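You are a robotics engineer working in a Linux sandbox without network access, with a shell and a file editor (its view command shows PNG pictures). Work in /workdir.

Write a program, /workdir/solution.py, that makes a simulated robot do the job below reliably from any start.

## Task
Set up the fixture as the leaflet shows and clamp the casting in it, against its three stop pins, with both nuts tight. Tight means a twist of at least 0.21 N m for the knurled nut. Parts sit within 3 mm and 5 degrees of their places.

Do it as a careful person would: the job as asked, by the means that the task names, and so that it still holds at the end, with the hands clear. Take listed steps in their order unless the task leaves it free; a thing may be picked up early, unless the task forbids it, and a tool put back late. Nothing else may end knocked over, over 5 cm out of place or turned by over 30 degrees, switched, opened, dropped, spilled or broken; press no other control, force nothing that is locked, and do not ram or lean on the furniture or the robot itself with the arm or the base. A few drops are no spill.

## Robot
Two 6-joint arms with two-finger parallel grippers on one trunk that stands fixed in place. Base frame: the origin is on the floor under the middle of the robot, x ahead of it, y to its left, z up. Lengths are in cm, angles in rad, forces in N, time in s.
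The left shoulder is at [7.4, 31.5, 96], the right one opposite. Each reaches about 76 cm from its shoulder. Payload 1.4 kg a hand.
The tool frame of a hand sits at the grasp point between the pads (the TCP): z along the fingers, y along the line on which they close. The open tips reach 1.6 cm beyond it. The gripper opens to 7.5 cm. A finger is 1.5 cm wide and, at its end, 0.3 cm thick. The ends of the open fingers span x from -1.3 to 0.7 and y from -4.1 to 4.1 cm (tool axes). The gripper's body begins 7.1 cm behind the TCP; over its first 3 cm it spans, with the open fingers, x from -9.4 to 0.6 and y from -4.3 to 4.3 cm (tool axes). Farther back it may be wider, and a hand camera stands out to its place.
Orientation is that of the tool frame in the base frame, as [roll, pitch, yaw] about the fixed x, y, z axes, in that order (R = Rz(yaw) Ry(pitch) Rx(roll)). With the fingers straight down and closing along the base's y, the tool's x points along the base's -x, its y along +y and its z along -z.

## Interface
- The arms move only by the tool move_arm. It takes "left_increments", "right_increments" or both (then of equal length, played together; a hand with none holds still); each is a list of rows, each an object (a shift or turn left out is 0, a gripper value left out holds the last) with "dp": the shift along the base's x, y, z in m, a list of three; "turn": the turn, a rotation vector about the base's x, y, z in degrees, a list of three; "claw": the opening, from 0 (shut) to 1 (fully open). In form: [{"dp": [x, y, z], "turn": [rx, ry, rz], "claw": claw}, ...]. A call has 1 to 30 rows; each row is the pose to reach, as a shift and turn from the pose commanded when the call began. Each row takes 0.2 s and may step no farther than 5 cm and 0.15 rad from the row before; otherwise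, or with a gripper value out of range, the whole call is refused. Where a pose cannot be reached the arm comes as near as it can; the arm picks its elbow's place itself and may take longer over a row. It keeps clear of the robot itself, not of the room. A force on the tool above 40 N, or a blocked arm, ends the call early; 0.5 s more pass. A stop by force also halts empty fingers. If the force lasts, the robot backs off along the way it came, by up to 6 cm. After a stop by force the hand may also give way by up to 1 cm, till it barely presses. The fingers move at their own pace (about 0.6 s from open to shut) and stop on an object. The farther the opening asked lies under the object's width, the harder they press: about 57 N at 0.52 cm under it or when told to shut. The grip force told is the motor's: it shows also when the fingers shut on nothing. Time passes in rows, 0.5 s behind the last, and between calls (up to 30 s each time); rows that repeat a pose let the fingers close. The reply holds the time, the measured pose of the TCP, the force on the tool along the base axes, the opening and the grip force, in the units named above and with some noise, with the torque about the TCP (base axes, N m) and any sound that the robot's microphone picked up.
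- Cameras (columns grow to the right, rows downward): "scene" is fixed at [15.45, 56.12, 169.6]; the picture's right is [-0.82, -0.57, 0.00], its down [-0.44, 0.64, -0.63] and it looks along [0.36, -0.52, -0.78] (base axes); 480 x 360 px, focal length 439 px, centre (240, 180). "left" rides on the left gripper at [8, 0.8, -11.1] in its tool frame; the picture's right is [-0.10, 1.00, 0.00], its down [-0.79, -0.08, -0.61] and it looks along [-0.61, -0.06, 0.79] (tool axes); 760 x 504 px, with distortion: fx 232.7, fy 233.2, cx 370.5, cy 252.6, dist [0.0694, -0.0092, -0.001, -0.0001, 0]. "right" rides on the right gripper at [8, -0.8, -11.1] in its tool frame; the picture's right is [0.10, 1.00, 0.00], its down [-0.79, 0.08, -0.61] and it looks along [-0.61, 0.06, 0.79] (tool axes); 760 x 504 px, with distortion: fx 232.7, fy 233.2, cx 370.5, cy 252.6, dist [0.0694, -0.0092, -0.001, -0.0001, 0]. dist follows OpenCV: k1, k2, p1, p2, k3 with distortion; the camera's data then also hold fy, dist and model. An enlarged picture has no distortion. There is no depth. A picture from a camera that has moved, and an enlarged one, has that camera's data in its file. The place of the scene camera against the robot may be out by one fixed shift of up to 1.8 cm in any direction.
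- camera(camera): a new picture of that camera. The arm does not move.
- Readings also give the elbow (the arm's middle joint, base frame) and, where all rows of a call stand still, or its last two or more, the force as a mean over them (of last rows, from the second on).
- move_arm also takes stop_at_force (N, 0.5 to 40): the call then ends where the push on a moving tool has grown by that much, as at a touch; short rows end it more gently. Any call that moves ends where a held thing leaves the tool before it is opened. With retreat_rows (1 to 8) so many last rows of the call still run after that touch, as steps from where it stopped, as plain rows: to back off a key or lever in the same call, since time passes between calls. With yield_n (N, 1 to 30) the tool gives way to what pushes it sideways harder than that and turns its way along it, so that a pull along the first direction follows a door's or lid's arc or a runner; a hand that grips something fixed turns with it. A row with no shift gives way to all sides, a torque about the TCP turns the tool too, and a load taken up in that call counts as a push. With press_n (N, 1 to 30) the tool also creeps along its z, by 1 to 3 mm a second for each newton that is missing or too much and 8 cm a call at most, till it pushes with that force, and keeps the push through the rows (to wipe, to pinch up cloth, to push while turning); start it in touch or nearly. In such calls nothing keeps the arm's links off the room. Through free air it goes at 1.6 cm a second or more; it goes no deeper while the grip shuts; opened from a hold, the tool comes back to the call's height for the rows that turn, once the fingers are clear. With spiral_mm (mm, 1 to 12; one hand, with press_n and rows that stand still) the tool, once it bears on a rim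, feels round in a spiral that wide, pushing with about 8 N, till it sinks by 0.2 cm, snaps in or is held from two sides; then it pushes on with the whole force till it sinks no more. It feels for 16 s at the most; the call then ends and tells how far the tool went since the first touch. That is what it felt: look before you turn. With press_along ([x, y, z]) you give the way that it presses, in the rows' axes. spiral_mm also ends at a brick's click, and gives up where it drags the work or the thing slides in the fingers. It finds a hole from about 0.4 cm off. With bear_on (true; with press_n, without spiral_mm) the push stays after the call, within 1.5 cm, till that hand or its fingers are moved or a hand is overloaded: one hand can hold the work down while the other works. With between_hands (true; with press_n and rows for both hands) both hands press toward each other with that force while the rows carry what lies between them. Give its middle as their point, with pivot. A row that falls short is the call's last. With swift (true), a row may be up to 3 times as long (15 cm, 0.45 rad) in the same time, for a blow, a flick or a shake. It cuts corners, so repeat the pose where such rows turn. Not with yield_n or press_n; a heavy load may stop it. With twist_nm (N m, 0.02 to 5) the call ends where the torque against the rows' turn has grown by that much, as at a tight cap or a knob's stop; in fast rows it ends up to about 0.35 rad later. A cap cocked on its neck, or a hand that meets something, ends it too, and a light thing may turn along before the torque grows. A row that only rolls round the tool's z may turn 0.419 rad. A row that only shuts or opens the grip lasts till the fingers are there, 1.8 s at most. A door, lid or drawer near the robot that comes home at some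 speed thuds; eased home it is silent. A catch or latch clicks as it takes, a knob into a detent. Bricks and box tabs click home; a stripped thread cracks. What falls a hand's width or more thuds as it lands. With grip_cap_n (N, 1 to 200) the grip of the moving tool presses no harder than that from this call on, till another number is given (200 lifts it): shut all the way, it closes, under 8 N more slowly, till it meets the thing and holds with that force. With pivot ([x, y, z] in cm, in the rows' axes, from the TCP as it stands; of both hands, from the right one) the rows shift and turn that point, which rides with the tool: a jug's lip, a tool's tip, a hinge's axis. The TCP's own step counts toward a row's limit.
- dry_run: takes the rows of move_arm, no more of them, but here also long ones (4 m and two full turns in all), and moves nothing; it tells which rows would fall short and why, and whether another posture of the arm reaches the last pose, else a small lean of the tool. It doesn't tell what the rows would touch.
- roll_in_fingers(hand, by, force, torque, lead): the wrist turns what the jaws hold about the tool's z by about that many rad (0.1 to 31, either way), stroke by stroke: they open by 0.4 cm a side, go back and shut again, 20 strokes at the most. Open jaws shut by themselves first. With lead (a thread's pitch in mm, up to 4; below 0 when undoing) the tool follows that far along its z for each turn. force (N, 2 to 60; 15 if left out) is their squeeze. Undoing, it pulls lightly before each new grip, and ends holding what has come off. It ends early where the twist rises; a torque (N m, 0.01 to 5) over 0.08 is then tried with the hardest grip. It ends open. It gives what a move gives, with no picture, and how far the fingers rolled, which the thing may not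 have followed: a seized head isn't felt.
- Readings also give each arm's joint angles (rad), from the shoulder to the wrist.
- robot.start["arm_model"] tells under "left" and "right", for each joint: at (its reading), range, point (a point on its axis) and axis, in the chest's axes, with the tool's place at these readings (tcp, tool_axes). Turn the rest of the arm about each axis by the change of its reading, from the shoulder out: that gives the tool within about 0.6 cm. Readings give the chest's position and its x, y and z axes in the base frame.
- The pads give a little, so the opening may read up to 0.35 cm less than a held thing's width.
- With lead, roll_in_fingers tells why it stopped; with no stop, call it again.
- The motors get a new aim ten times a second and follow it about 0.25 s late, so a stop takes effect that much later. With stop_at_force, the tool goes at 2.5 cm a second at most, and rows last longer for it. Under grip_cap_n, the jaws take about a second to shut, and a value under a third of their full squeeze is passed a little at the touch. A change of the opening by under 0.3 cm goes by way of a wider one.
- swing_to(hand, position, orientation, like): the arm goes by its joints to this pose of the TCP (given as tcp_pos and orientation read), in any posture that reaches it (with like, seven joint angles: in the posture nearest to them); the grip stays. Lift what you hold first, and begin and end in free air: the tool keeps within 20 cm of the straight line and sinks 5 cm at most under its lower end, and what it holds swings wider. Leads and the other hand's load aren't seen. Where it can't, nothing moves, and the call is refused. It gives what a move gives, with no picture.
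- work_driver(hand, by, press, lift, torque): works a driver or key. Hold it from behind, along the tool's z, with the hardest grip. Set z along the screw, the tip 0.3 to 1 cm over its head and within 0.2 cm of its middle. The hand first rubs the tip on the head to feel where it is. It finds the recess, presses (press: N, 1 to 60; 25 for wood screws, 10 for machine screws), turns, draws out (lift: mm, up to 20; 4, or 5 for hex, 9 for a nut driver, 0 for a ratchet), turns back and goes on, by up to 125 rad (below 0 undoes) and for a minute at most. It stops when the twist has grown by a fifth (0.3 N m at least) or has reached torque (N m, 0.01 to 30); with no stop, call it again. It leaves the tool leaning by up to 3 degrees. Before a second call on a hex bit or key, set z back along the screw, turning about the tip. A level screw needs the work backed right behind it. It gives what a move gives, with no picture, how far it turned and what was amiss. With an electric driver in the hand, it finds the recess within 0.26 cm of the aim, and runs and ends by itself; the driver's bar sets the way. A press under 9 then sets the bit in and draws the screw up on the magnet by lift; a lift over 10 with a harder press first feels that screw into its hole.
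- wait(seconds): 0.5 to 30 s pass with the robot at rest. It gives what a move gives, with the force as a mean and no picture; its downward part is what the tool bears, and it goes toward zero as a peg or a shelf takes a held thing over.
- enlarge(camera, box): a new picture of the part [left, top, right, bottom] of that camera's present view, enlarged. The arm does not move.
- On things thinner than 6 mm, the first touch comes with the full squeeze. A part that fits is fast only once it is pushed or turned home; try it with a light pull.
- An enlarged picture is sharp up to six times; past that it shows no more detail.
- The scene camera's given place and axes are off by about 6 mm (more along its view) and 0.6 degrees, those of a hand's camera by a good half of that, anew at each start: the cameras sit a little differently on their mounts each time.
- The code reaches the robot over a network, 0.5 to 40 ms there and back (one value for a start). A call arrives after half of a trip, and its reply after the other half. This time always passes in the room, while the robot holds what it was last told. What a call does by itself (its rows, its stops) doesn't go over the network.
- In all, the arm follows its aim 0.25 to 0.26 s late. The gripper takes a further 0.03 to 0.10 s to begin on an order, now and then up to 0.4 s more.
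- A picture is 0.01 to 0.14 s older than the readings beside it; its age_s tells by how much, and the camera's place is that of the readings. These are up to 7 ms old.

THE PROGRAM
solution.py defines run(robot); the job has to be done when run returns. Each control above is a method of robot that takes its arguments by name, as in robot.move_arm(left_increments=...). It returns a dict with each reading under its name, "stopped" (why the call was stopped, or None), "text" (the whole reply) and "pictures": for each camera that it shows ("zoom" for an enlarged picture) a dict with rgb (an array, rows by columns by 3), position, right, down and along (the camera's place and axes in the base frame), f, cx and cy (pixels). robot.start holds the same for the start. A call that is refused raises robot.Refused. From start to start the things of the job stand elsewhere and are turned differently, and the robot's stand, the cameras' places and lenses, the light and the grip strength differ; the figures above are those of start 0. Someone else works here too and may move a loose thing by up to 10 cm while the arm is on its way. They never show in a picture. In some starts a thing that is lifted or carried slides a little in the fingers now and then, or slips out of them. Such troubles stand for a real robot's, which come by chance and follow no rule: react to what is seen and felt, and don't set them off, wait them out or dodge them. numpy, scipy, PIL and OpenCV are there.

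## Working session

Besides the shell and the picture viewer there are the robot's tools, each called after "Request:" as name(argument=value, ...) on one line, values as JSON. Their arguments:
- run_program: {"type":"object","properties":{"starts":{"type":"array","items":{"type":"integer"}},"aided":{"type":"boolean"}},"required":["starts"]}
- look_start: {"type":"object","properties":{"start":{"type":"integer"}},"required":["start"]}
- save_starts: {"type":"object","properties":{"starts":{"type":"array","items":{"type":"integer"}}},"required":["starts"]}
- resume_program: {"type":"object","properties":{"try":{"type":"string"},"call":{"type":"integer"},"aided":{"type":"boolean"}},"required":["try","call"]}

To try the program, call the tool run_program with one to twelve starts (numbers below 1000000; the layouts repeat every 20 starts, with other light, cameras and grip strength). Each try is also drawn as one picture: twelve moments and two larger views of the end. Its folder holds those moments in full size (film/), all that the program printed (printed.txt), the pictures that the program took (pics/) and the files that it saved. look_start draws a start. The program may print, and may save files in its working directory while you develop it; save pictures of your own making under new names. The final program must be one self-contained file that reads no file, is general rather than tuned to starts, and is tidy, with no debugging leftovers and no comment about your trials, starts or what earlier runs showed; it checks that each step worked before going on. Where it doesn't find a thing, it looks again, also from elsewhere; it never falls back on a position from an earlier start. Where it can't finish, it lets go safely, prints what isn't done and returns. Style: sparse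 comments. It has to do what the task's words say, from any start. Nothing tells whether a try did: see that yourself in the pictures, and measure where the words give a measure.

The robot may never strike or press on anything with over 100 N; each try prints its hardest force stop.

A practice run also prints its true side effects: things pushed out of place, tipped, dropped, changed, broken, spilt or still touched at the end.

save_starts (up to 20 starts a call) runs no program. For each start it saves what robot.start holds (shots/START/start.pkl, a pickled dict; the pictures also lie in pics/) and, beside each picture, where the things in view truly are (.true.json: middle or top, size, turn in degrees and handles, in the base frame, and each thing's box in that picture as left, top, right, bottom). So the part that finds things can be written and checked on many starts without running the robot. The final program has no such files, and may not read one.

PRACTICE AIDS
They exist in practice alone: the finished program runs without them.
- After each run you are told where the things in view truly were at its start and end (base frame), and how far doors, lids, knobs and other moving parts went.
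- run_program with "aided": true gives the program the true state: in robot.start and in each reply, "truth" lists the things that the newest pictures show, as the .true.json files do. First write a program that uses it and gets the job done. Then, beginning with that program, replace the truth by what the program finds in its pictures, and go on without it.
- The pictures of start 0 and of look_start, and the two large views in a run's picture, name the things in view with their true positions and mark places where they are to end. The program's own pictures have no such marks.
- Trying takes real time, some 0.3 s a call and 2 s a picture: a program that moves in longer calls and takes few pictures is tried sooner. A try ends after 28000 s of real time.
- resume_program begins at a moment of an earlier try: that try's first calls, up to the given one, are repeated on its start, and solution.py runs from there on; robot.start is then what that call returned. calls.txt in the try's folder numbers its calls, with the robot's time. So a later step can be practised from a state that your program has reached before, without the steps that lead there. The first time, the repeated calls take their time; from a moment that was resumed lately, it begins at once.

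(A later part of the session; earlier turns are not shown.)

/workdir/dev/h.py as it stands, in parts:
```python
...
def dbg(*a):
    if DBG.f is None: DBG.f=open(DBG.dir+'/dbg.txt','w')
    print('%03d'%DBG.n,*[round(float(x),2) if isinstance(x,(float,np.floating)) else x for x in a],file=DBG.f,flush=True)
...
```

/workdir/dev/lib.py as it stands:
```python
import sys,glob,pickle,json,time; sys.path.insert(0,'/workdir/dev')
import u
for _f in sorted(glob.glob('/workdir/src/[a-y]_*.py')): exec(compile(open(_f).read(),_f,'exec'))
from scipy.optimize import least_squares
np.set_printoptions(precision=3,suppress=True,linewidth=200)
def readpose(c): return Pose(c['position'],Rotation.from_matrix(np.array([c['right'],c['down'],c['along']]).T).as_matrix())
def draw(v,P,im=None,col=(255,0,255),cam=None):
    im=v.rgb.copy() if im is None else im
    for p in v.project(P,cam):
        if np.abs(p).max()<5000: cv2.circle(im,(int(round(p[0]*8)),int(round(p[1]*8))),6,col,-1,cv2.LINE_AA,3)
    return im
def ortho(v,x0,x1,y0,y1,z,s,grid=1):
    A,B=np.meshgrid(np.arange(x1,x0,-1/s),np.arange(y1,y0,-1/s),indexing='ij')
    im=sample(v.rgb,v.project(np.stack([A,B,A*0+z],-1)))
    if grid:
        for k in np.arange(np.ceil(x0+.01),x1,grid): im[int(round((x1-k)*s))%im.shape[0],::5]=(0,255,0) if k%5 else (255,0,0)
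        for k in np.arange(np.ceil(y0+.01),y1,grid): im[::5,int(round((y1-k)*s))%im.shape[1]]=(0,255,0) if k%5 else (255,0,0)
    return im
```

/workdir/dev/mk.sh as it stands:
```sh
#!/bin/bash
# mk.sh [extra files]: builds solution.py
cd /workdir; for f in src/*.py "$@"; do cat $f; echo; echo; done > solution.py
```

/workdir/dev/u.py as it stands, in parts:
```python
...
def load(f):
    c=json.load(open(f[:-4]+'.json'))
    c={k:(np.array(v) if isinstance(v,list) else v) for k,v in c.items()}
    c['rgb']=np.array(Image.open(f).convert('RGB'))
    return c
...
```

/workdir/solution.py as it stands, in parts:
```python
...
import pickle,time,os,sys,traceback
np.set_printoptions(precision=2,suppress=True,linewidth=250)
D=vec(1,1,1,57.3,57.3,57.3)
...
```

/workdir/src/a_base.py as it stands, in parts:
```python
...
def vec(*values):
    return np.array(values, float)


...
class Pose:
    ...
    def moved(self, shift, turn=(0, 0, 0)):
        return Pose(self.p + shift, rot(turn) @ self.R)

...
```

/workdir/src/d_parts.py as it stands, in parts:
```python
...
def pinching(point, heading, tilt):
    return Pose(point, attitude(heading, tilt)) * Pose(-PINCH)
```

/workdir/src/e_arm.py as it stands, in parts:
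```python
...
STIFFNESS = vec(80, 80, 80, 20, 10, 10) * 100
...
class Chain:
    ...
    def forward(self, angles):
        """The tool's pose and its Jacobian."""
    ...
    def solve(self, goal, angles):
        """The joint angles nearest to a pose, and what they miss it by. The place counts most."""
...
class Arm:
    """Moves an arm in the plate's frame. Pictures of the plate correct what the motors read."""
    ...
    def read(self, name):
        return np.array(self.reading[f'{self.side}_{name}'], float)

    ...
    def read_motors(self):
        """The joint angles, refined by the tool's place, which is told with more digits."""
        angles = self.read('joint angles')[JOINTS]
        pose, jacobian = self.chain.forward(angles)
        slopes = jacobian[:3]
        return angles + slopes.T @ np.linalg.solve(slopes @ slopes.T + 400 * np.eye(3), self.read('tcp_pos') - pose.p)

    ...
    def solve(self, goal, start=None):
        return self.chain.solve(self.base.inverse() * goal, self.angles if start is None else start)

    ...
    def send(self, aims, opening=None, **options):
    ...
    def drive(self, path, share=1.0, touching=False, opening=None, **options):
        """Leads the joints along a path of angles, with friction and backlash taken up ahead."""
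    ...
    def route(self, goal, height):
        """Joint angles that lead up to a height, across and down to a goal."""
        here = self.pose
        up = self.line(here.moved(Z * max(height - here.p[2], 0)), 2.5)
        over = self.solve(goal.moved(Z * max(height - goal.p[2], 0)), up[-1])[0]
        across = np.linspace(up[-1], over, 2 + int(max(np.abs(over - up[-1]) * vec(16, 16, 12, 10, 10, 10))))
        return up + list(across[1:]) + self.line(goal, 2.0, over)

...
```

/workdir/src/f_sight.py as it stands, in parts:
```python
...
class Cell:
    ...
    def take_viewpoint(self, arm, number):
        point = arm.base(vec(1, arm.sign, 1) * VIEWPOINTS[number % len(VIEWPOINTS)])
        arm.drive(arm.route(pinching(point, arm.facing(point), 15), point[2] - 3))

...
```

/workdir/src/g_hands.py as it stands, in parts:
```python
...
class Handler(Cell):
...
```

Request:
run_program(starts=[0,21])

```text
start 0: the program ran to its end; ended at 113 s after 80 calls; force stops 0; side effects: none; picture: runs/011_start0/film.png
truly, at the start (base frame, cm): rest pad middle [53.3, 31.7, 76.0], turned -90.0 degrees; rest pad middle [53.3, 22.7, 76.0], turned -90.0 degrees; rest pad middle [58.7, 27.2, 76.0], turned -90.0 degrees; stop pin middle [58.7, 31.7, 77.3], turned -90.0 degrees; stop pin middle [58.8, 18.3, 77.3], turned -90.0 degrees; stop pin middle [53.3, 18.3, 77.3], turned -90.0 degrees; heel post middle [53.3, 27.2, 77.1], turned -90.0 degrees; heel post middle [58.7, 22.8, 77.1], turned -90.0 degrees; master casting middle [46.4, -25.6, 76.3], turned -85.0 degrees; strap clamp middle [56.1, -38.3, 76.2], turned -96.0 degrees; thick washer middle [53.4, 39.5, 76.1], turned -90.0 degrees; strap clamp middle [55.5, -43.6, 76.2], turned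 -93.0 degrees; thick washer middle [58.6, 39.5, 76.1], turned -90.0 degrees; knurled nut middle [44.8, 31.2, 74.9], turned -106.0 degrees; knurled nut middle [40.6, 16.6, 74.9], turned -86.0 degrees
truly, at the end (base frame, cm): rest pad middle [53.3, 31.7, 76.0], turned -90.0 degrees; rest pad middle [53.3, 22.7, 76.0], turned -90.0 degrees; rest pad middle [58.7, 27.2, 76.0], turned -90.0 degrees; stop pin middle [58.7, 31.7, 77.3], turned -90.0 degrees; stop pin middle [58.8, 18.3, 77.3], turned -90.0 degrees; stop pin middle [53.3, 18.3, 77.3], turned -90.0 degrees; heel post middle [53.3, 27.2, 77.1], turned -90.0 degrees; heel post middle [58.7, 22.8, 77.1], turned -90.0 degrees; master casting middle [46.4, -25.6, 76.3], turned -85.0 degrees; strap clamp middle [56.1, -38.3, 76.2], turned -96.0 degrees; thick washer middle [53.4, 39.5, 76.1], turned -90.0 degrees; strap clamp middle [55.5, -43.6, 76.2], turned -93.0 degrees; thick washer middle [58.6, 39.5, 76.1], turned -90.0 degrees; knurled nut middle [44.8, 31.2, 74.9], turned -106.0 degrees; knurled nut middle [40.6, 16.6, 74.9], turned -86.0 degrees; leaflet middle [81.2, -5.2, 87.3], turned -84.0 degrees

start 21: the program ran to its end; ended at 112 s after 80 calls; force stops 0; side effects: none; picture: runs/011_start21/film.png
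truly, at the start (base frame, cm): rest pad middle [53.3, 31.7, 76.0], turned -90.0 degrees; rest pad middle [53.3, 22.7, 76.0], turned -90.0 degrees; rest pad middle [58.7, 27.2, 76.0], turned -90.0 degrees; stop pin middle [58.7, 31.7, 77.3], turned -90.0 degrees; stop pin middle [58.8, 18.3, 77.3], turned -90.0 degrees; stop pin middle [53.3, 18.3, 77.3], turned -90.0 degrees; heel post middle [53.3, 27.2, 77.1], turned -90.0 degrees; heel post middle [58.7, 22.8, 77.1], turned -90.0 degrees; master casting middle [51.5, -24.6, 76.3], turned -96.0 degrees; strap clamp middle [55.9, -38.0, 76.2], turned -96.0 degrees; thick washer middle [53.4, 39.5, 76.1], turned -90.0 degrees; strap clamp middle [56.4, -43.2, 76.2], turned -83.0 degrees; thick washer middle [58.6, 39.5, 76.1], turned -90.0 degrees; knurled nut middle [38.4, 16.5, 74.9], turned -114.0 degrees; knurled nut middle [45.2, 22.1, 74.9], turned -111.0 degrees
truly, at the end (base frame, cm): rest pad middle [53.3, 31.7, 76.0], turned -90.0 degrees; rest pad middle [53.3, 22.7, 76.0], turned -90.0 degrees; rest pad middle [58.7, 27.2, 76.0], turned -90.0 degrees; stop pin middle [58.7, 31.7, 77.3], turned -90.0 degrees; stop pin middle [58.8, 18.3, 77.3], turned -90.0 degrees; stop pin middle [53.3, 18.3, 77.3], turned -90.0 degrees; heel post middle [53.3, 27.2, 77.1], turned -90.0 degrees; heel post middle [58.7, 22.8, 77.1], turned -90.0 degrees; master casting middle [51.5, -24.6, 76.3], turned -96.0 degrees; strap clamp middle [55.9, -38.0, 76.2], turned -96.0 degrees; thick washer middle [53.4, 39.5, 76.1], turned -90.0 degrees; strap clamp middle [56.4, -43.2, 76.2], turned -83.0 degrees; thick washer middle [58.6, 39.5, 76.1], turned -90.0 degrees; knurled nut middle [38.4, 16.5, 74.9], turned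 -114.0 degrees; knurled nut middle [45.2, 22.1, 74.9], turned -111.0 degrees; leaflet middle [85.2, -9.9, 87.3], turned -79.0 degrees
```

```bash
cd /workdir; sed -i 's/np.set_printoptions(precision=2,suppress=True,linewidth=250)/np.set_printoptions(precision=2,suppress=True,linewidth=250,floatmode="fixed",sign=" ")/' dev/h.py; cut -c1-200 runs/011_start0/dbg.txt
```

```text
003 SWING t: 8.6
left_tcp_pos: [41.83, 26.73, 96.81]
left_orientation: [-3.131, 0.258, 3.058]
left_wrist_force: [0.2, 0.1, -0.5]
left_torque: [-0.02, 0.03, 0.03]
left_gripper_width: 7.5
left_finger_force: 0.2
left_joint angles: [0.086, 0.264, 0.0, 1.56, 1.059, 1.56, 0.002]
left_elbow: [15.0, 29.16, 121.61]
right_tcp_pos: [41.42, -27.39, 96.81]
right_orientation: [-3.133, 0.264, -3.068]
right_wrist_force: [4.1, 1.2, 0.1]
right_torque: [-0.01, 0.03, -0.01]
right_gripper_width: 7.47
right_finger_force: 0.1
right_joint angles: [0.077, 0.241, 0.0, 1.588, 1.049, 1.58, 0.003]
right_elbow: [14.32, -29.3, 121.52
003 lead [ 0.06  0.02 -0.   -0.02 -0.    0.  ]
004 ROUTE [ 0.46 -0.32 -0.26 -0.55 -0.34 -0.06] lead [ 0.2   0.94  0.18 -0.45  0.17  0.25] way [ 1.  1.  1. -1.  1.  1.] elb 1.42
005  mv [ 0.19  0.88  0.89 -2.76  1.28  0.8 ] miss [ 0.16 -0.06 -0.23  0.16  0.53  0.1 ] lead [ 0.36  0.88 -0.04 -0.29  0.7   0.35] F [-2.8  1.1  0.7]
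006  mv [-0.54 -0.78 -0.18  2.79 -1.29 -0.79] miss [-0.12 -0.04 -0.48 -0.19 -0.52 -0.1 ] lead [-0.49 -1.11 -0.78  0.48 -0.44 -0.47] F [-0.5 -1.3 -3.5]
007  mv [-1.   -0.62 -0.72  0.91  0.29 -0.63] miss [ 0.26  0.46 -0.24  0.29 -0.22  0.05] lead [-0.23 -0.66 -1.02  0.77  0.27 -0.42] F [-0.9 -0.5 -2.7]
008  mv [ 0.95  0.08  0.58 -1.21 -0.22  0.51] miss [0.1  0.08 0.39 0.01 0.14 0.07] lead [ 0.4   0.9   0.53 -0.4  -0.17  0.37] F [0.1 0.7 1.3]
009  mv [-3.34 -1.99  0.02 -1.2   0.43  0.39] miss [ 0.32  0.1  -0.36  0.35 -0.    0.04] lead [-0.02 -0.77 -1.16 -0.05  0.39  0.41] F [ 0.9 -0.3 -0.9]
010  mv [ 3.21  2.07  0.07  1.3  -0.5  -0.56] miss [-0.18 -0.18  0.28 -0.46  0.07  0.13] lead [ 0.19  0.65  0.63  0.21 -0.17 -0.3 ] F [-0.3  0.6  0.9]
011  mv [-0.33 -0.27  0.51  0.27 -0.35 -0.23] miss [-0.09 -0.05 -0.44 -0.23 -0.14 -0.05] lead [-0.29 -0.89  0.25 -0.02 -0.31 -0.35] F [ 4.4 -0.1 -0.2]
012  mv [ 0.34  0.11 -0.12 -0.18  0.42  0.51] miss [ 0.07  0.22  0.06  0.13  0.07 -0.24] lead [ 0.35  0.94 -0.76 -0.19  0.45  0.14] F [-3.7  1.2 -0.1]
013  mv [ 0.35  0.53  0.02 -0.02  0.51 -0.11] miss [-0.23 -0.35  0.11 -0.31 -0.22 -0.09] lead [ 0.12  0.59  0.41 -0.5   0.23 -0.46] F [-1.2  0.1  0.5]
014  still [ 0.01  0.01  0.01  0.   -0.    0.  ]
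015 ROUTE [-0.01 -0.01 -0.16 -0.23 -0.09  0.19] lead [ 0.09  0.48  1.22 -1.11  0.21 -0.22] way [ 1.  1.  1. -1.  1. -1.] elb 0.79
016  mv [ 0.72 -0.59  2.54 -0.65 -2.19 -0.46] miss [ 0.16 -0.48 -0.71  0.61 -0.31 -0.17] lead [ 0.26 -1.41  0.51 -0.49 -0.6  -0.39] F [ 7.8 -2.7 -0.2]
017  mv [-1.19  0.92 -2.71  0.27  2.12  0.57] miss [ 0.    0.15  0.88 -0.23  0.38  0.05] lead [-0.27  0.67  0.24 -0.12  0.6   0.34] F [-7.1  3.5 -0.1]
018  mv [ 0.48  1.21 -3.81  1.01  2.76 -0.58] miss [ 0.06 -0.45  0.51 -0.5  -0.31 -0.02] lead [ 0.26  0.21  0.75 -0.62  0.29 -0.35] F [ 7.2 -2.4  1.1]
019  mv [-0.59 -0.91  3.8  -0.91 -2.71  0.69] miss [ 0.04  0.15 -0.5   0.4   0.26 -0.1 ] lead [-0.22 -1.15  0.37 -0.35 -0.24  0.22] F [ 4.5 -3.2 -0.7]
020  mv [-0.11 -0.68  1.62 -0.22 -3.08 -2.12] miss [-0.    0.23 -0.07  0.6  -0.18 -0.27] lead [-0.23 -0.92  0.3   0.37 -0.42 -0.61] F [ 5.7 -3.4 -0.4]
021  mv [ 0.32  0.24 -1.16 -0.51  3.32  2.52] miss [ 0.1   0.2  -0.39  0.12 -0.05 -0.13] lead [ 0.33  0.67 -0.28 -0.42  0.33  0.11] F [-3.3  2.7  0.5]
022  mv [ 0.28  0.18 -0.26 -0.18  0.69 -1.03] miss [-0.11 -0.13  0.22  0.07 -0.27  0.13] lead [ 0.23  0.54 -0.05 -0.35  0.06 -0.36] F [-7.   3.5 -0.5]
023  mv [-0.47 -0.17  0.21  0.58 -0.93  0.63] miss [-0.02  0.12 -0.17 -0.47  0.51  0.27] lead [-0.25 -0.94  0.39 -0.38  0.1   0.45] F [ 5.9 -2.4 -0.8]
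024  mv [-0.05  0.1   0.67 -0.42 -0.04 -0.63] miss [ 0.02  0.03 -0.18  0.57 -0.31  0.03] lead [-0.22  0.6   0.21  0.19 -0.21 -0.38] F [-0.9  0.4 -0.2]
025  still [-0.01  0.01  0.    0.    0.   -0.  ]
026 ROUTE [-0.16  0.1  -0.11 -0.11 -0.08  0.26] lead [ 0.25 -0.19  2.04 -1.49 -0.19 -0.13] way [ 1.  1.  1. -1. -1. -1.] elb 0.96
027  mv [ 1.76 -0.17 -1.25  0.46 -0.38  1.77] miss [-0.    0.06 -0.13 -0.17 -0.01 -0.07] lead [ 0.25 -0.94  0.1  -0.5  -0.19  0.29] F [ 0.  -0.6 -1.6]
028  mv [-2.02  0.09  2.1  -0.98  0.41 -1.61] miss [-0.04  0.02 -0.73  0.69 -0.02 -0.1 ] lead [-0.28  0.61  0.65 -0.46  0.24 -0.34] F [ 1.  -1.1  1.6]
029  mv [ 1.76 -1.9  -3.59  0.28  4.78 -2.05] miss [ 0.07  0.37 -1.34  0.96  0.32  0.05] lead [ 0.32 -0.59 -1.27  0.58  0.55 -0.29] F [-0.1  0.3 -1.7]
030  mv [-1.91  1.29  5.43 -1.42 -4.92  1.77] miss [ 0.08  0.24 -0.5   0.18 -0.18  0.23] lead [-0.18  0.9   0.37 -0.52 -0.33  0.54] F [ 1.  -1.2  0.6]
031  mv [-0.27  0.53 -0.82 -1.87 -0.58 -1.77] miss [-0.13 -0.25  0.47  0.18 -0.06 -0.13] lead [-0.31  0.65 -0.25 -0.34 -0.4  -0.39] F [ 0.8 -1.6  0.7]
032  mv [ 0.59 -0.16  0.7   1.24  0.68  1.89] miss [ 0.12 -0.12 -0.34  0.45 -0.04  0.01] lead [ 0.4  -0.87  0.29  0.65  0.33  0.44] F [ 4.8 -2.3  0.3]
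033  mv [ 0.27 -0.04 -0.04  0.26  0.26 -0.41] miss [-0.16 -0.04 -0.05 -0.09 -0.14 -0.06] lead [ 0.24 -0.91 -0.56  0.55  0.19 -0.38] F [ 1.   0.1 -1.2]
034  mv [-0.29  0.16 -0.04  0.11 -0.02  0.81] miss [-0.1  -0.08  0.13 -0.28 -0.1  -0.34] lead [-0.37  0.66  0.6  -0.73 -0.43  0.09] F [-4.5  3.2  0. ]
035  mv [-0.23  0.33 -1.32 -0.2   0.48 -0.29] miss [-0.02 -0.3   0.46  0.2  -0.12  0.2 ] lead [-0.39  0.36 -0.04 -0.53  0.16 -0.18] F [-4.6  2.8 -0.8]
036  still [-0.04  0.   -0.   -0.   -0.03  0.01]
037 ROUTE [-0.04 -0.15 -0.48 -0.14  0.4  -0.22] lead [-0.25 -0.26  0.44 -0.59 -0.06  0.26] way [-1. -1.  1. -1.  1.  1.] elb 0.81
038  mv [-0.58  0.17  1.2   1.6   3.59  0.52] miss [-0.05  0.06  0.2  -0.27  0.35 -0.1 ] lead [-0.31  0.73  0.64  0.19  0.29  0.16] F [ 1.4 -0.1  1.2]
039  mv [ 0.76 -0.07 -0.36 -1.99 -4.   -0.41] miss [ 0.18 -0.16 -1.04  0.66  0.05 -0.01] lead [ 0.49 -0.61 -1.29  0.09 -0.32 -0.33] F [ 0.3  0.3 -1.1]
040  mv [-1.88  0.73 -2.63 -1.47  1.43  2.46] miss [-0.1   0.1   1.48 -0.88 -0.15  0.17] lead [-0.38  0.81  0.19 -0.79  0.01  0.39] F [-6.7  0.7 -0.7]
041  mv [ 2.12 -0.22  0.2   2.87 -1.32 -2.46] miss [-0.14 -0.61  0.95 -0.53  0.04 -0.17] lead [ 0.28 -1.05  1.52 -0.24 -0.3  -0.49] F [ 3.8 -0.6  0.4]
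042  mv [-1.2   0.68 -4.77  0.92 -0.92  2.29] miss [ 0.11 -0.59  1.66 -0.58  0.    0.16] lead [-0.23  0.11  1.36 -0.82 -0.3   0.45] F [ 5.5 -0.7  2. ]
043  mv [ 1.01 -0.17  2.87 -0.07  0.68 -2.52] miss [ 0.08  0.09  0.24 -0.27  0.24  0.06] lead [ 0.43 -0.79  1.51 -0.95  0.34 -0.33] F [ 4.4 -0.7  0.1]
044  mv [ 0.28 -0.05  1.08  0.65 -0.38  0.51] miss [-0.17 -0.16 -0.35  0.15 -0.05 -0.36] lead [ 0.26 -0.95  1.16 -0.2  -0.34  0.02] F [ 4.6 -0.9 -0.4]
045  mv [-0.41  0.24 -0.27 -1.11  0.35 -0.52] miss [-0.01 -0.02 -0.46  0.3   0.08  0.37] lead [-0.3   0.38  0.08 -0.52  0.31 -0.02] F [-9.9  1.1 -0.2]
046  mv [ 0.41 -0.12  0.03 -0.8  -0.23 -0.17] miss [ 0.   -0.01 -0.13  0.57  0.18 -0.3 ] lead [ 0.34 -0.85 -0.05  0.05 -0.13 -0.31] F [ 7.1 -0.5  0.7]
047  still [ 0.01 -0.03  0.03 -0.01 -0.    0.  ]
048 ROUTE [ 0.32  0.33  0.01 -0.11 -0.19  0.11] lead [-0.12  0.36  1.42 -0.85  0.07 -0.59] way [ 1.  1.  1. -1.  1. -1.] elb 0.89
049  mv [-0.83  0.01 -0.27  0.19 -0.71  1.38] miss [ 0.08 -0.21 -0.4  -0.08  0.12  0.13] lead [-0.32 -1.06 -0.06 -0.29 -0.15  0.28] F [-2.4  2.2 -2.1]
050  mv [ 0.38  0.1   0.45 -0.06  0.46 -1.49] miss [ 0.37  0.1   0.21 -0.05  0.12 -0.02] lead [ 0.41  0.5   1.55 -0.79  0.27 -0.48] F [ 0.9 -0.4  2.3]
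051  mv [-1.52 -0.1   0.93  0.7  -0.79 -4.01] miss [ 0.07 -0.64 -0.21  0.11 -0.01 -0.03] lead [-0.25 -1.46  1.34 -0.16 -0.19 -0.51] F [ 4.1 -3.8 -0.2]
052  mv [ 1.37  0.42 -0.85 -0.74  0.92  3.9 ] miss [ 0.09  0.33  0.13 -0.06 -0.12  0.14] lead [ 0.32  0.73  0.2  -0.78  0.09  0.38] F [-3.8  3.5  0.8]
053  mv [ 0.18 -0.14  0.73 -2.64  3.31 -1.2 ] miss [-0.08 -0.04 -0.33 -0.58  0.32 -0.01] lead [ 0.23 -1.29  1.08 -1.36  0.4  -0.48] F [ 3.9 -1.4 -0.6]
054  mv [-0.32  0.22 -0.41  2.46 -3.43  1.14] miss [-0.09 -0.04  0.    0.75 -0.19  0.06] lead [-0.36  0.54  0.12  0.47 -0.37  0.38] F [-2.8  1.9 -0.6]
055  mv [ 0.3  -0.19  0.32 -0.33 -0.46  0.29] miss [ 0.05  0.04 -0.05  0.14  0.12 -0.26] lead [ 0.31 -1.23  1.2  -0.83 -0.25  0.12] F [ 4.9 -3.6 -0.1]
056  mv [-0.32  0.47 -0.91  0.71  0.47 -0.29] miss [-0.02 -0.32  0.64 -0.52 -0.12  0.26] lead [-0.34  0.24  0.75 -0.37  0.12 -0.23] F [-6.3  4.  -0.6]
057  mv [ 0.33 -0.2   0.18 -0.3   0.22 -0.34] miss [-0.02 -0.08 -0.17  0.27  0.14 -0.03] lead [ 0.26 -1.35  1.11 -0.67  0.26 -0.26] F [ 8.  -5.6  0.2]
058  still [ 0.    0.02  0.01  0.   -0.    0.  ]
059 ROUTE [-0.05 -0.04  0.07  0.11  0.03  0.07] lead [ 0.35  0.43  1.02 -0.56 -0.17 -0.1 ] way [ 1.  1.  1. -1. -1. -1.] elb 1.21
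060  mv [-1.21  0.32 -4.35  6.18 -1.26 -1.32] miss [ 0.27  0.01 -0.57  0.02 -0.14 -0.14] lead [-0.04  0.44 -0.23  0.02 -0.31 -0.24] F [-6.1  3.  -1.3]
061  mv [ 0.83 -0.28  4.85 -6.04  1.19  1.44] miss [ 0.11 -0.05  0.06 -0.16  0.2   0.02] lead [ 0.46 -1.36  1.08 -0.81  0.42  0.35] F [ 1.9 -0.5  0.5]
062  mv [-0.46  0.49 -1.78  0.81  0.59 -1.32] miss [-0.14 -0.   -0.04  0.06 -0.19 -0.03] lead [-0.25  0.43 -0.09  0.06  0.22 -0.24] F [-1.8  1.7 -0.4]
063  mv [ 0.78 -0.73  2.51 -1.4  -0.28  1.43] miss [-0.19  0.24 -0.69  0.52 -0.12 -0.08] lead [ 0.22 -1.1   0.36 -0.22 -0.37  0.26] F [ 1.3  0.  -0.9]
064  mv [ 0.15  0.18 -1.91  1.5   3.46 -0.62] miss [-0.01  0.08  0.34 -0.16  0.11  0.  ] lead [ 0.21  0.53  0.21 -0.09  0.39 -0.23] F [-4.5  3.9 -1.5]
065  mv [-0.33 -0.16  1.14 -1.03 -3.36  0.63] miss [-0.11 -0.11  0.43 -0.31 -0.2  -0.01] lead [-0.32 -1.31  1.17 -0.8  -0.51  0.29] F [ 3.8 -3.1  0.4]
066  mv [ 0.54 -0.36  0.68  0.12 -0.35  0.46] miss [ 0.06  0.36 -0.55  0.26  0.23  0.11] lead [ 0.32 -0.95  0.62  0.23 -0.28  0.41] F [ 2.6 -1.1  1.1]
067  mv [-0.44  0.02 -0.05 -0.21  0.36 -0.46] miss [-0.15 -0.02 -0.08 -0.17 -0.24 -0.11] lead [-0.42 -0.97 -0.02 -0.8   0.09 -0.33] F [-0.9 -0.7 -1.2]
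068  mv [-0.54  0.42 -0.26 -0.61 -0.43 -0.34] miss [ 0.21 -0.14  0.23  0.36  0.07  0.18] lead [-0.21  0.34  0.21 -0.44 -0.31 -0.15] F [-8.3  4.4 -2.1]
069  still [-0.01  0.   -0.   -0.    0.   -0.  ]
070 ROUTE [ 0.06  0.16 -0.26  0.27  0.35 -0.03] lead [-0.37  0.96  0.27 -0.15 -0.34 -0.35] way [-1.  1.  1. -1. -1. -1.] elb 0.91
071  mv [-0.29 -0.33 -1.62 -0.17 -1.03  1.89] miss [ 0.07 -0.72 -0.21 -0.2  -0.01 -0.01] lead [-0.3  -1.88 -0.2  -0.36 -0.35  0.3 ] F [ 0.  -0.5 -2.7]
072  mv [ 0.53  0.19  1.98  0.54  0.9  -1.66] miss [ 0.01  0.86 -0.14 -0.17  0.14 -0.22] lead [ 0.28  1.54  0.33  0.02  0.37 -0.52] F [-0.2  0.8  1.1]
073  mv [ 0.56  2.33 -4.13  0.4  -2.16  1.37] miss [-0.07 -0.73 -0.43  0.12 -0.04 -0.19] lead [ 0.2   0.81 -0.56  0.14 -0.38  0.1 ] F [-8.8  6.1 -1.6]
074  mv [-0.65 -2.49  5.4  -0.97  2.4  -1.37] miss [-0.15  0.89 -0.84  0.45 -0.2   0.19] lead [-0.47 -0.72 -0.48  0.1   0.12 -0.24] F [ 7.4 -3.9 -1.2]
075  mv [-0.78  0.56  0.01 -3.02  1.27  0.68] miss [ 0.23  0.32 -0.02 -0.34  0.42  0.15] lead [-0.25  1.39 -0.53 -0.25  0.53  0.36] F [-1.6  0.6  0.9]
076  mv [ 1.06 -0.93  0.15  2.71 -1.21 -0.57] miss [-0.2   0.04 -0.14  0.66 -0.47 -0.26] lead [ 0.04 -1.   -0.17  0.86 -0.82 -0.58] F [ 5.  -1.8  0.5]
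077  mv [ 0.    0.87 -1.33  0.29  0.23  0.57] miss [ 0.13 -0.67  1.03 -0.31 -0.21 -0.1 ] lead [ 0.18  0.56  0.48 -0.45  0.09  0.17] F [-4.5  3.5  0. ]
078  mv [-0.41 -0.19  0.73  0.09 -0.51 -0.57] miss [-0.03 -0.01 -0.44 -0.07  0.5   0.1 ] lead [-0.39 -1.08 -0.17  0.49 -0.13 -0.35] F [ 5.4 -3.4 -0.5]
079  mv [-0.24  0.49 -0.95 -0.08  0.12  0.4 ] miss [ 0.14 -0.22  0.41 -0.4   0.09  0.01] lead [-0.25  0.69  0.08 -0.55  0.34  0.23] F [-5.1  3.  -0.3]
080  still [-0.01 -0.    0.    0.    0.   -0.  ]
```

```bash
cd /workdir; cat > dev/jl.py <<'E'
# jl.py run a b: per call joint motion and lead (deg)
exec(open('/workdir/dev/lib.py').read())
def joints(run,side='left'):
    start,log=pickle.load(open(run+'/log.pkl','rb'))
    class R: pass
    R.start=start;a=Arm(R,side,Pose());aim=a.chain.forward(a.aim)[0];q=a.aim.copy();out=[];a.chain.low-=.3;a.chain.high+=.3
    for n,(name,k,r) in enumerate(log):
        if name=='swing_to' and k['hand']==side:
            aim=Pose(k['position'],Rotation.from_euler('xyz',k['orientation']).as_matrix());q=a.chain.solve(aim,q)[0]
        if name!='move_arm' or side+'_increments' not in k: continue
        Q=[]
        for row in k[side+'_increments']:
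            g=aim.moved(np.array(row['dp'])*100,np.radians(row['turn']));q=a.chain.solve(g,q)[0];Q.append(q)
        aim=g;a.reading=r;out.append((n+1,np.array(Q),a.read_motors(),a.read('wrist_force'),a.read('torque'),r['t']))
    return a,out
if __name__=='__main__':
    a,o=joints(sys.argv[1],sys.argv[4] if len(sys.argv)>4 else 'left');np.set_printoptions(precision=2,formatter={'float':lambda x:'%6.2f'%x})
    for p,c in zip(o,o[1:]):
        J=a.chain.forward(c[2])[1];tau=J.T@np.r_[c[3],c[4]*100]
        if int(sys.argv[2])<=c[0]<=int(sys.argv[3]): print('%3d'%c[0],'mv',np.degrees(c[2]-p[2]),'lead',np.degrees(c[1][-1]-c[2]),'tau',np.degrees(-tau/STIFFNESS),'elb %.2f'%c[2][2],len(c[1]))
E
python dev/jl.py runs/011_start0 4 47; python - <<'E'
import pickle
s,l=pickle.load(open('/workdir/runs/011_start0/log.pkl','rb'))
print(l[2][2]['text']);print(l[20][2]['text']);print(l[20][1]);print(s['arm_model']['left'])
E
```

```text
  4 mv [  2.00  22.50  -7.96 -19.21   3.44   6.19] lead [  0.20   0.94   0.18  -0.45   0.17   0.25] tau [  0.20   0.32   0.35   0.60  -0.40   0.37] elb 1.42 12
  5 mv [  0.19   0.88   0.89  -2.76   1.28   0.80] lead [  0.36   0.88  -0.04  -0.29   0.70   0.35] tau [  0.21  -0.08  -0.59  -2.23  -0.45   0.65] elb 1.44 2
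  6 mv [ -0.54  -0.78  -0.18   2.79  -1.29  -0.79] lead [ -0.49  -1.11  -0.78   0.48  -0.44  -0.47] tau [ -0.41  -1.11  -0.75  -0.52   1.07  -0.55] elb 1.43 3
  7 mv [ -1.00  -0.62  -0.72   0.91   0.29  -0.63] lead [ -0.23  -0.66  -1.02   0.77   0.27  -0.42] tau [ -0.19  -0.87  -0.69  -0.70   0.64  -0.16] elb 1.42 3
  8 mv [  0.95   0.08   0.58  -1.21  -0.22   0.51] lead [  0.40   0.90   0.53  -0.40  -0.17   0.37] tau [  0.21   0.40   0.26   0.13  -0.74   0.38] elb 1.43 3
  9 mv [ -3.34  -1.99   0.02  -1.20   0.43   0.39] lead [ -0.02  -0.77  -1.16  -0.05   0.39   0.41] tau [ -0.09  -0.26  -0.02   0.40   0.33  -0.11] elb 1.43 3
 10 mv [  3.21   2.07   0.07   1.30  -0.50  -0.56] lead [  0.19   0.65   0.63   0.21  -0.17  -0.30] tau [  0.20   0.29   0.13  -0.05  -0.73   0.08] elb 1.43 3
 11 mv [ -0.33  -0.27   0.51   0.27  -0.35  -0.23] lead [ -0.29  -0.89   0.25  -0.02  -0.31  -0.35] tau [  0.14   0.26   0.94   3.05  -0.35  -0.27] elb 1.44 3
 12 mv [  0.34   0.11  -0.12  -0.18   0.42   0.51] lead [  0.35   0.94  -0.76  -0.19   0.45   0.14] tau [  0.24  -0.33  -0.89  -2.75  -0.39   0.44] elb 1.44 3
 13 mv [  0.35   0.53   0.02  -0.02   0.51  -0.11] lead [  0.12   0.59   0.41  -0.50   0.23  -0.46] tau [ -0.02   0.05  -0.19  -0.86   0.22   0.03] elb 1.44 3
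 14 mv [  0.01   0.01   0.01   0.00  -0.00   0.00] lead [  0.11   0.58   0.40  -0.50   0.24  -0.46] tau [  0.37   0.07  -0.27  -1.21  -0.82   0.49] elb 1.44 5
 15 mv [ 19.97  22.25 -37.01  -4.39   0.69  -1.21] lead [  0.09   0.48   1.22  -1.11   0.21  -0.22] tau [  0.10   0.63   0.44   0.68  -0.13  -0.22] elb 0.79 14
 16 mv [  0.72  -0.59   2.54  -0.65  -2.19  -0.46] lead [  0.26  -1.41   0.51  -0.49  -0.60  -0.39] tau [  0.53   0.47   1.29   4.95  -1.30   0.07] elb 0.84 3
 17 mv [ -1.19   0.92  -2.71   0.27   2.12   0.57] lead [ -0.27   0.66   0.24  -0.12   0.60   0.34] tau [  0.01  -0.54  -1.27  -4.84  -0.04   0.38] elb 0.79 3
 18 mv [  0.48   1.21  -3.81   1.01   2.76  -0.58] lead [  0.26   0.21   0.75  -0.62   0.29  -0.35] tau [  0.42   0.87   1.37   4.76  -0.66  -0.10] elb 0.72 3
 19 mv [ -0.59  -0.91   3.80  -0.91  -2.71   0.69] lead [ -0.22  -1.15   0.37  -0.35  -0.24   0.22] tau [ -0.39   0.08   0.70   3.16   0.73  -0.45] elb 0.79 3
 20 mv [ -0.11  -0.68   1.62  -0.22  -3.08  -2.12] lead [ -0.23  -0.92   0.30   0.37  -0.42  -0.61] tau [ -0.22   0.31   1.01   4.06   0.45  -0.38] elb 0.82 3
 21 mv [  0.32   0.24  -1.16  -0.51   3.32   2.52] lead [  0.33   0.67  -0.28  -0.42   0.33   0.11] tau [  0.40  -0.07  -0.55  -2.43  -0.91   0.70] elb 0.80 3
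 22 mv [  0.28   0.18  -0.26  -0.18   0.69  -1.03] lead [  0.23   0.54  -0.05  -0.35   0.06  -0.36] tau [  0.05  -0.72  -1.37  -4.94  -0.06   0.13] elb 0.79 3
 23 mv [ -0.47  -0.17   0.21   0.58  -0.93   0.63] lead [ -0.25  -0.94   0.40  -0.38   0.10   0.45] tau [  0.15   0.05   0.79   3.56  -0.37   0.19] elb 0.80 3
 24 mv [ -0.05   0.10   0.67  -0.42  -0.04  -0.63] lead [ -0.22   0.60   0.21   0.19  -0.21  -0.38] tau [  0.01  -0.15  -0.21  -0.66  -0.05  -0.15] elb 0.81 3
 25 mv [ -0.01   0.01   0.00   0.00   0.00  -0.00] lead [ -0.21   0.59   0.21   0.19  -0.21  -0.38] tau [ -0.14   0.11  -0.14  -0.84   0.30  -0.47] elb 0.81 5
 26 mv [  6.74  -8.90   8.65  22.85  -3.34  -2.17] lead [  0.25  -0.19   2.04  -1.49  -0.19  -0.13] tau [  0.16   0.50   0.51   1.05  -0.57  -0.10] elb 0.96 10
 27 mv [  1.76  -0.17  -1.25   0.46  -0.38   1.77] lead [  0.25  -0.94   0.10  -0.50  -0.19   0.29] tau [ -0.21  -0.56  -0.28   0.03   0.31   0.15] elb 0.94 3
 28 mv [ -2.02   0.09   2.10  -0.98   0.41  -1.61] lead [ -0.28   0.61   0.65  -0.46   0.24  -0.34] tau [ -0.14   0.61   0.55   0.98   0.76  -0.22] elb 0.98 3
 29 mv [  1.76  -1.90  -3.59   0.28   4.78  -2.05] lead [  0.32  -0.59  -1.27   0.58   0.55  -0.29] tau [  0.07  -0.59  -0.38  -0.30   0.07   0.02] elb 0.91 4
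 30 mv [ -1.91   1.29   5.43  -1.42  -4.92   1.77] lead [ -0.18   0.90   0.37  -0.52  -0.33   0.54] tau [ -0.17   0.25   0.35   0.87   0.26  -0.02] elb 1.01 4
 31 mv [ -0.27   0.53  -0.82  -1.87  -0.58  -1.77] lead [ -0.31   0.65  -0.25  -0.34  -0.40  -0.39] tau [ -0.32   0.29   0.37   0.88   0.75  -0.32] elb 0.99 3
 32 mv [  0.59  -0.16   0.70   1.24   0.68   1.89] lead [  0.40  -0.87   0.29   0.65   0.33   0.44] tau [  0.21   0.51   1.09   3.84  -0.48   0.30] elb 1.01 3
 33 mv [  0.27  -0.04  -0.04   0.26   0.26  -0.41] lead [  0.24  -0.91  -0.56   0.55   0.19  -0.38] tau [  0.22  -0.34  -0.07   0.55  -0.47   0.17] elb 1.00 3
 34 mv [ -0.29   0.16  -0.04   0.11  -0.02   0.81] lead [ -0.37   0.66   0.60  -0.73  -0.43   0.09] tau [  0.06  -0.37  -1.03  -3.78  -0.28   0.38] elb 1.00 3
 35 mv [ -0.23   0.33  -1.32  -0.20   0.48  -0.29] lead [ -0.39   0.36  -0.04  -0.53   0.16  -0.18] tau [ -0.03  -0.66  -1.18  -3.86   0.22  -0.05] elb 0.98 3
 36 mv [ -0.04   0.00  -0.00  -0.00  -0.03   0.01] lead [ -0.35   0.36  -0.04  -0.52   0.19  -0.18] tau [  0.28  -0.69  -1.16  -3.73  -0.53   0.26] elb 0.98 5
 37 mv [-21.14   5.70  -9.80  -0.21   2.83   8.47] lead [ -0.25  -0.26   0.44  -0.59  -0.06   0.26] tau [ -0.09   0.56   0.92   3.19   0.47  -0.31] elb 0.81 13
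 38 mv [ -0.58   0.17   1.20   1.60   3.59   0.52] lead [ -0.31   0.73   0.64   0.19   0.29   0.16] tau [  0.01   0.52   0.47   1.00   0.06   0.21] elb 0.83 3
 39 mv [  0.76  -0.07  -0.36  -1.99  -4.00  -0.41] lead [  0.49  -0.61  -1.29   0.09  -0.32  -0.33] tau [  0.13  -0.43  -0.23  -0.14  -0.31   0.10] elb 0.82 3
 40 mv [ -1.88   0.73  -2.63  -1.47   1.43   2.46] lead [ -0.38   0.81   0.19  -0.79   0.01   0.39] tau [ -0.18  -0.74  -1.30  -4.81   0.54   0.52] elb 0.78 3
 41 mv [  2.12  -0.22   0.20   2.87  -1.32  -2.46] lead [  0.28  -1.05   1.52  -0.24  -0.30  -0.49] tau [  0.12   0.44   0.76   2.82  -0.31  -0.60] elb 0.78 3
 42 mv [ -1.20   0.68  -4.77   0.92  -0.92   2.29] lead [ -0.23   0.11   1.36  -0.82  -0.30   0.45] tau [  0.11   0.98   1.20   3.75  -0.43   0.06] elb 0.70 3
 43 mv [  1.01  -0.17   2.87  -0.07   0.68  -2.52] lead [  0.43  -0.79   1.51  -0.95   0.34  -0.33] tau [  0.10   0.28   0.71   2.91   0.09  -0.49] elb 0.75 3
 44 mv [  0.28  -0.05   1.08   0.65  -0.38   0.51] lead [  0.26  -0.95   1.16  -0.19  -0.34   0.02] tau [  0.01   0.19   0.72   3.28  -0.38  -0.00] elb 0.77 3
 45 mv [ -0.41   0.24  -0.27  -1.11   0.35  -0.52] lead [ -0.30   0.38   0.08  -0.52   0.31  -0.02] tau [ -0.36  -0.78  -1.73  -7.00   1.05   0.45] elb 0.76 3
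 46 mv [  0.41  -0.12   0.03  -0.80  -0.23  -0.17] lead [  0.34  -0.85  -0.05   0.05  -0.13  -0.31] tau [  0.37   0.71   1.30   4.83  -0.87  -0.11] elb 0.76 3
 47 mv [  0.01  -0.03   0.03  -0.01  -0.00   0.00] lead [  0.34  -0.82  -0.08   0.06  -0.13  -0.32] tau [ -0.18   0.52   1.08   4.15   0.68  -0.43] elb 0.76 5
t: 8.6
left_tcp_pos: [41.83, 26.73, 96.81]
left_orientation: [-3.131, 0.258, 3.058]
left_wrist_force: [0.2, 0.1, -0.5]
left_torque: [-0.02, 0.03, 0.03]
left_gripper_width: 7.5
left_finger_force: 0.2
left_joint angles: [0.086, 0.264, 0.0, 1.56, 1.059, 1.56, 0.002]
left_elbow: [15.0, 29.16, 121.61]
right_tcp_pos: [41.42, -27.39, 96.81]
right_orientation: [-3.133, 0.264, -3.068]
right_wrist_force: [4.1, 1.2, 0.1]
right_torque: [-0.01, 0.03, -0.01]
right_gripper_width: 7.47
right_finger_force: 0.1
right_joint angles: [0.077, 0.241, 0.0, 1.588, 1.049, 1.58, 0.003]
right_elbow: [14.32, -29.3, 121.52]
chest position: [0.0, 0.0, 96.0]
chest axes: [[1.0, 0.0, 0.0], [0.0, 1.0, 0.0], [0.0, 0.0, 1.0]]
t: 33.5
left_tcp_pos: [61.43, 3.37, 86.68]
left_orientation: [-3.138, 0.67, 2.805]
left_wrist_force: [-3.3, 2.7, 0.5]
left_torque: [0.02, 0.0, -0.06]
left_gripper_width: 7.5
left_finger_force: 0.1
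left_joint angles: [0.461, 1.049, 0.0, 0.799, 0.628, 1.646, 0.098]
left_elbow: [28.45, 18.82, 109.08]
right_tcp_pos: [41.38, -27.44, 96.81]
right_orientation: [-3.133, 0.264, -3.07]
right_wrist_force: [2.2, -0.5, 0.6]
right_torque: [0.01, 0.04, -0.01]
right_gripper_width: 7.47
right_finger_force: 0.1
right_joint angles: [0.075, 0.239, 0.0, 1.592, 1.049, 1.58, 0.003]
right_elbow: [14.25, -29.47, 121.81]
left joints allow a turn about the tool's z of: [2.094, -1.92]
chest position: [0.0, 0.0, 96.0]
chest axes: [[1.0, 0.0, 0.0], [0.0, 1.0, 0.0], [0.0, 0.0, 1.0]]
{'left_increments': [{'dp': [np.float64(0.0002785511412945851), np.float64(-0.003688368201346037), np.float64(-0.011327947282659921)], 'turn': [np.float64(0.2368739473089921), np.float64(0.19448827110233768), np.float64(0.7061781933611052)], 'claw': 1.0}, {'dp': [np.float64(0.007915388287655674), np.float64(-0.003985137239815941), np.float64(-0.005114375236156832)], 'turn': [np.float64(0.5137270502293534), np.float64(-1.7549168933187747), np.float64(4.1692088232895586)], 'claw': 1.0}, {'dp': [np.float64(0.007915388287655674), np.float64(-0.003985137239815941), np.float64(-0.005114375236156832)], 'turn': [np.float64(0.5137270502293534), np.float64(-1.7549168933187747), np.float64(4.1692088232895586)], 'claw': 1.0}]}
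{'at': [-0.82013, 0.04189, 0.0, 1.73643, 1.34635, 1.58092, -0.81664], 'range': [[-2.58309, 3.01942], [-1.53589, 2.05949], [0.0, 0.0], [0.03491, 3.05433], [-1.53589, 1.53589], [0.03491, 3.10669], [-2.05949, 2.05949]], 'point': [[6.0, 30.0, -4.09], [7.37, 31.46, 0.0], [7.37, 31.46, 0.0], [8.12, 32.27, 26.38], [25.32, 50.7, 27.2], [28.09, 53.69, 19.87], [25.42, 50.87, 16.27]], 'axis': [[0.0, 0.0, -1.0], [-0.7312, 0.6821, 0.0], [0.0, 0.0, 0.0], [-0.7312, 0.6821, 0.0], [-0.7312, 0.6821, 0.0], [0.682, 0.7311, 0.0168], [-0.004, -0.0192, 0.9998]], 'slides': [False, False, False, False, False, False, False], 'tcp': [21.07, 51.1, 3.15], 'tool_axes': [[-1.0, -0.0035, -0.0041], [-0.0035, 0.9998, 0.0192], [0.004, 0.0192, -0.9998]]}
```

```bash
cd /workdir; cat > dev/x2.py <<'E'
def run(robot):
    c=Handler(robot);rng=np.random.default_rng(1)
    for a in (c.right,c.left): c.take_viewpoint(a,0)
    arm=c.left
    arm.base=Pose(-vec(52,-0.5,76))
    def sync(a):
        p=a.chain.forward(a.motors)[0]
        a.reading=robot.swing_to(hand=a.side,position=list(p.p),orientation=list(Rotation.from_matrix(p.R).as_euler('xyz')))
        a.aim=a.motors.copy();a.motors=a.read_motors();dbg('lead',np.degrees(a.aim-a.motors))
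    g=pinching(vec(9.8,3.5,10),-20,38)
    arm.drive(arm.route(g,14));sync(arm)
    for d in ([0,0,4,0,0,0],[0,-2,4,-2,0,0],[0,3,0,0,0,0]):
      d=np.radians(d)
      for n in (1,3,10):
        for s in (1,-1,1,-1):
            m=arm.motors;arm.send(list(arm.aim+s*d*np.linspace(0,1,n+1)[1:,None]));dbg(n,'mv',np.degrees(arm.motors-m),'lead',np.degrees(arm.aim-arm.motors),'F',arm.read('wrist_force'))
    for s in (1,-1):
      for i in range(12):
            m=arm.motors;arm.send([arm.aim+s*np.radians([.1,0,.25,0,.15,0])]);dbg('small mv',np.degrees(arm.motors-m),'lead',np.degrees(arm.aim-arm.motors),'F',arm.read('wrist_force'))
E
dev/mk.sh dev/x2.py dev/h.py
```

```text
(no output)
```

Request:
run_program(starts=[0])

```text
start 0: the program ran to its end; ended at 84 s after 64 calls; force stops 0; side effects: none; picture: runs/012_start0/film.png
truly, at the start (base frame, cm): rest pad middle [53.3, 31.7, 76.0], turned -90.0 degrees; rest pad middle [53.3, 22.7, 76.0], turned -90.0 degrees; rest pad middle [58.7, 27.2, 76.0], turned -90.0 degrees; stop pin middle [58.7, 31.7, 77.3], turned -90.0 degrees; stop pin middle [58.8, 18.3, 77.3], turned -90.0 degrees; stop pin middle [53.3, 18.3, 77.3], turned -90.0 degrees; heel post middle [53.3, 27.2, 77.1], turned -90.0 degrees; heel post middle [58.7, 22.8, 77.1], turned -90.0 degrees; master casting middle [46.4, -25.6, 76.3], turned -85.0 degrees; strap clamp middle [56.1, -38.3, 76.2], turned -96.0 degrees; thick washer middle [53.4, 39.5, 76.1], turned -90.0 degrees; strap clamp middle [55.5, -43.6, 76.2], turned -93.0 degrees; thick washer middle [58.6, 39.5, 76.1], turned -90.0 degrees; knurled nut middle [44.8, 31.2, 74.9], turned -106.0 degrees; knurled nut middle [40.6, 16.6, 74.9], turned -86.0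 degrees
truly, at the end (base frame, cm): rest pad middle [53.3, 31.7, 76.0], turned -90.0 degrees; rest pad middle [53.3, 22.7, 76.0], turned -90.0 degrees; rest pad middle [58.7, 27.2, 76.0], turned -90.0 degrees; stop pin middle [58.7, 31.7, 77.3], turned -90.0 degrees; stop pin middle [58.8, 18.3, 77.3], turned -90.0 degrees; stop pin middle [53.3, 18.3, 77.3], turned -90.0 degrees; heel post middle [53.3, 27.2, 77.1], turned -90.0 degrees; heel post middle [58.7, 22.8, 77.1], turned -90.0 degrees; master casting middle [46.4, -25.6, 76.3], turned -85.0 degrees; strap clamp middle [56.1, -38.3, 76.2], turned -96.0 degrees; thick washer middle [53.4, 39.5, 76.1], turned -90.0 degrees; strap clamp middle [55.5, -43.6, 76.2], turned -93.0 degrees; thick washer middle [58.6, 39.5, 76.1], turned -90.0 degrees; knurled nut middle [44.8, 31.2, 74.9], turned -106.0 degrees; knurled nut middle [40.6, 16.6, 74.9], turned -86.0 degrees; leaflet middle [81.2, -5.2, 87.3], turned -84.0 degrees
```

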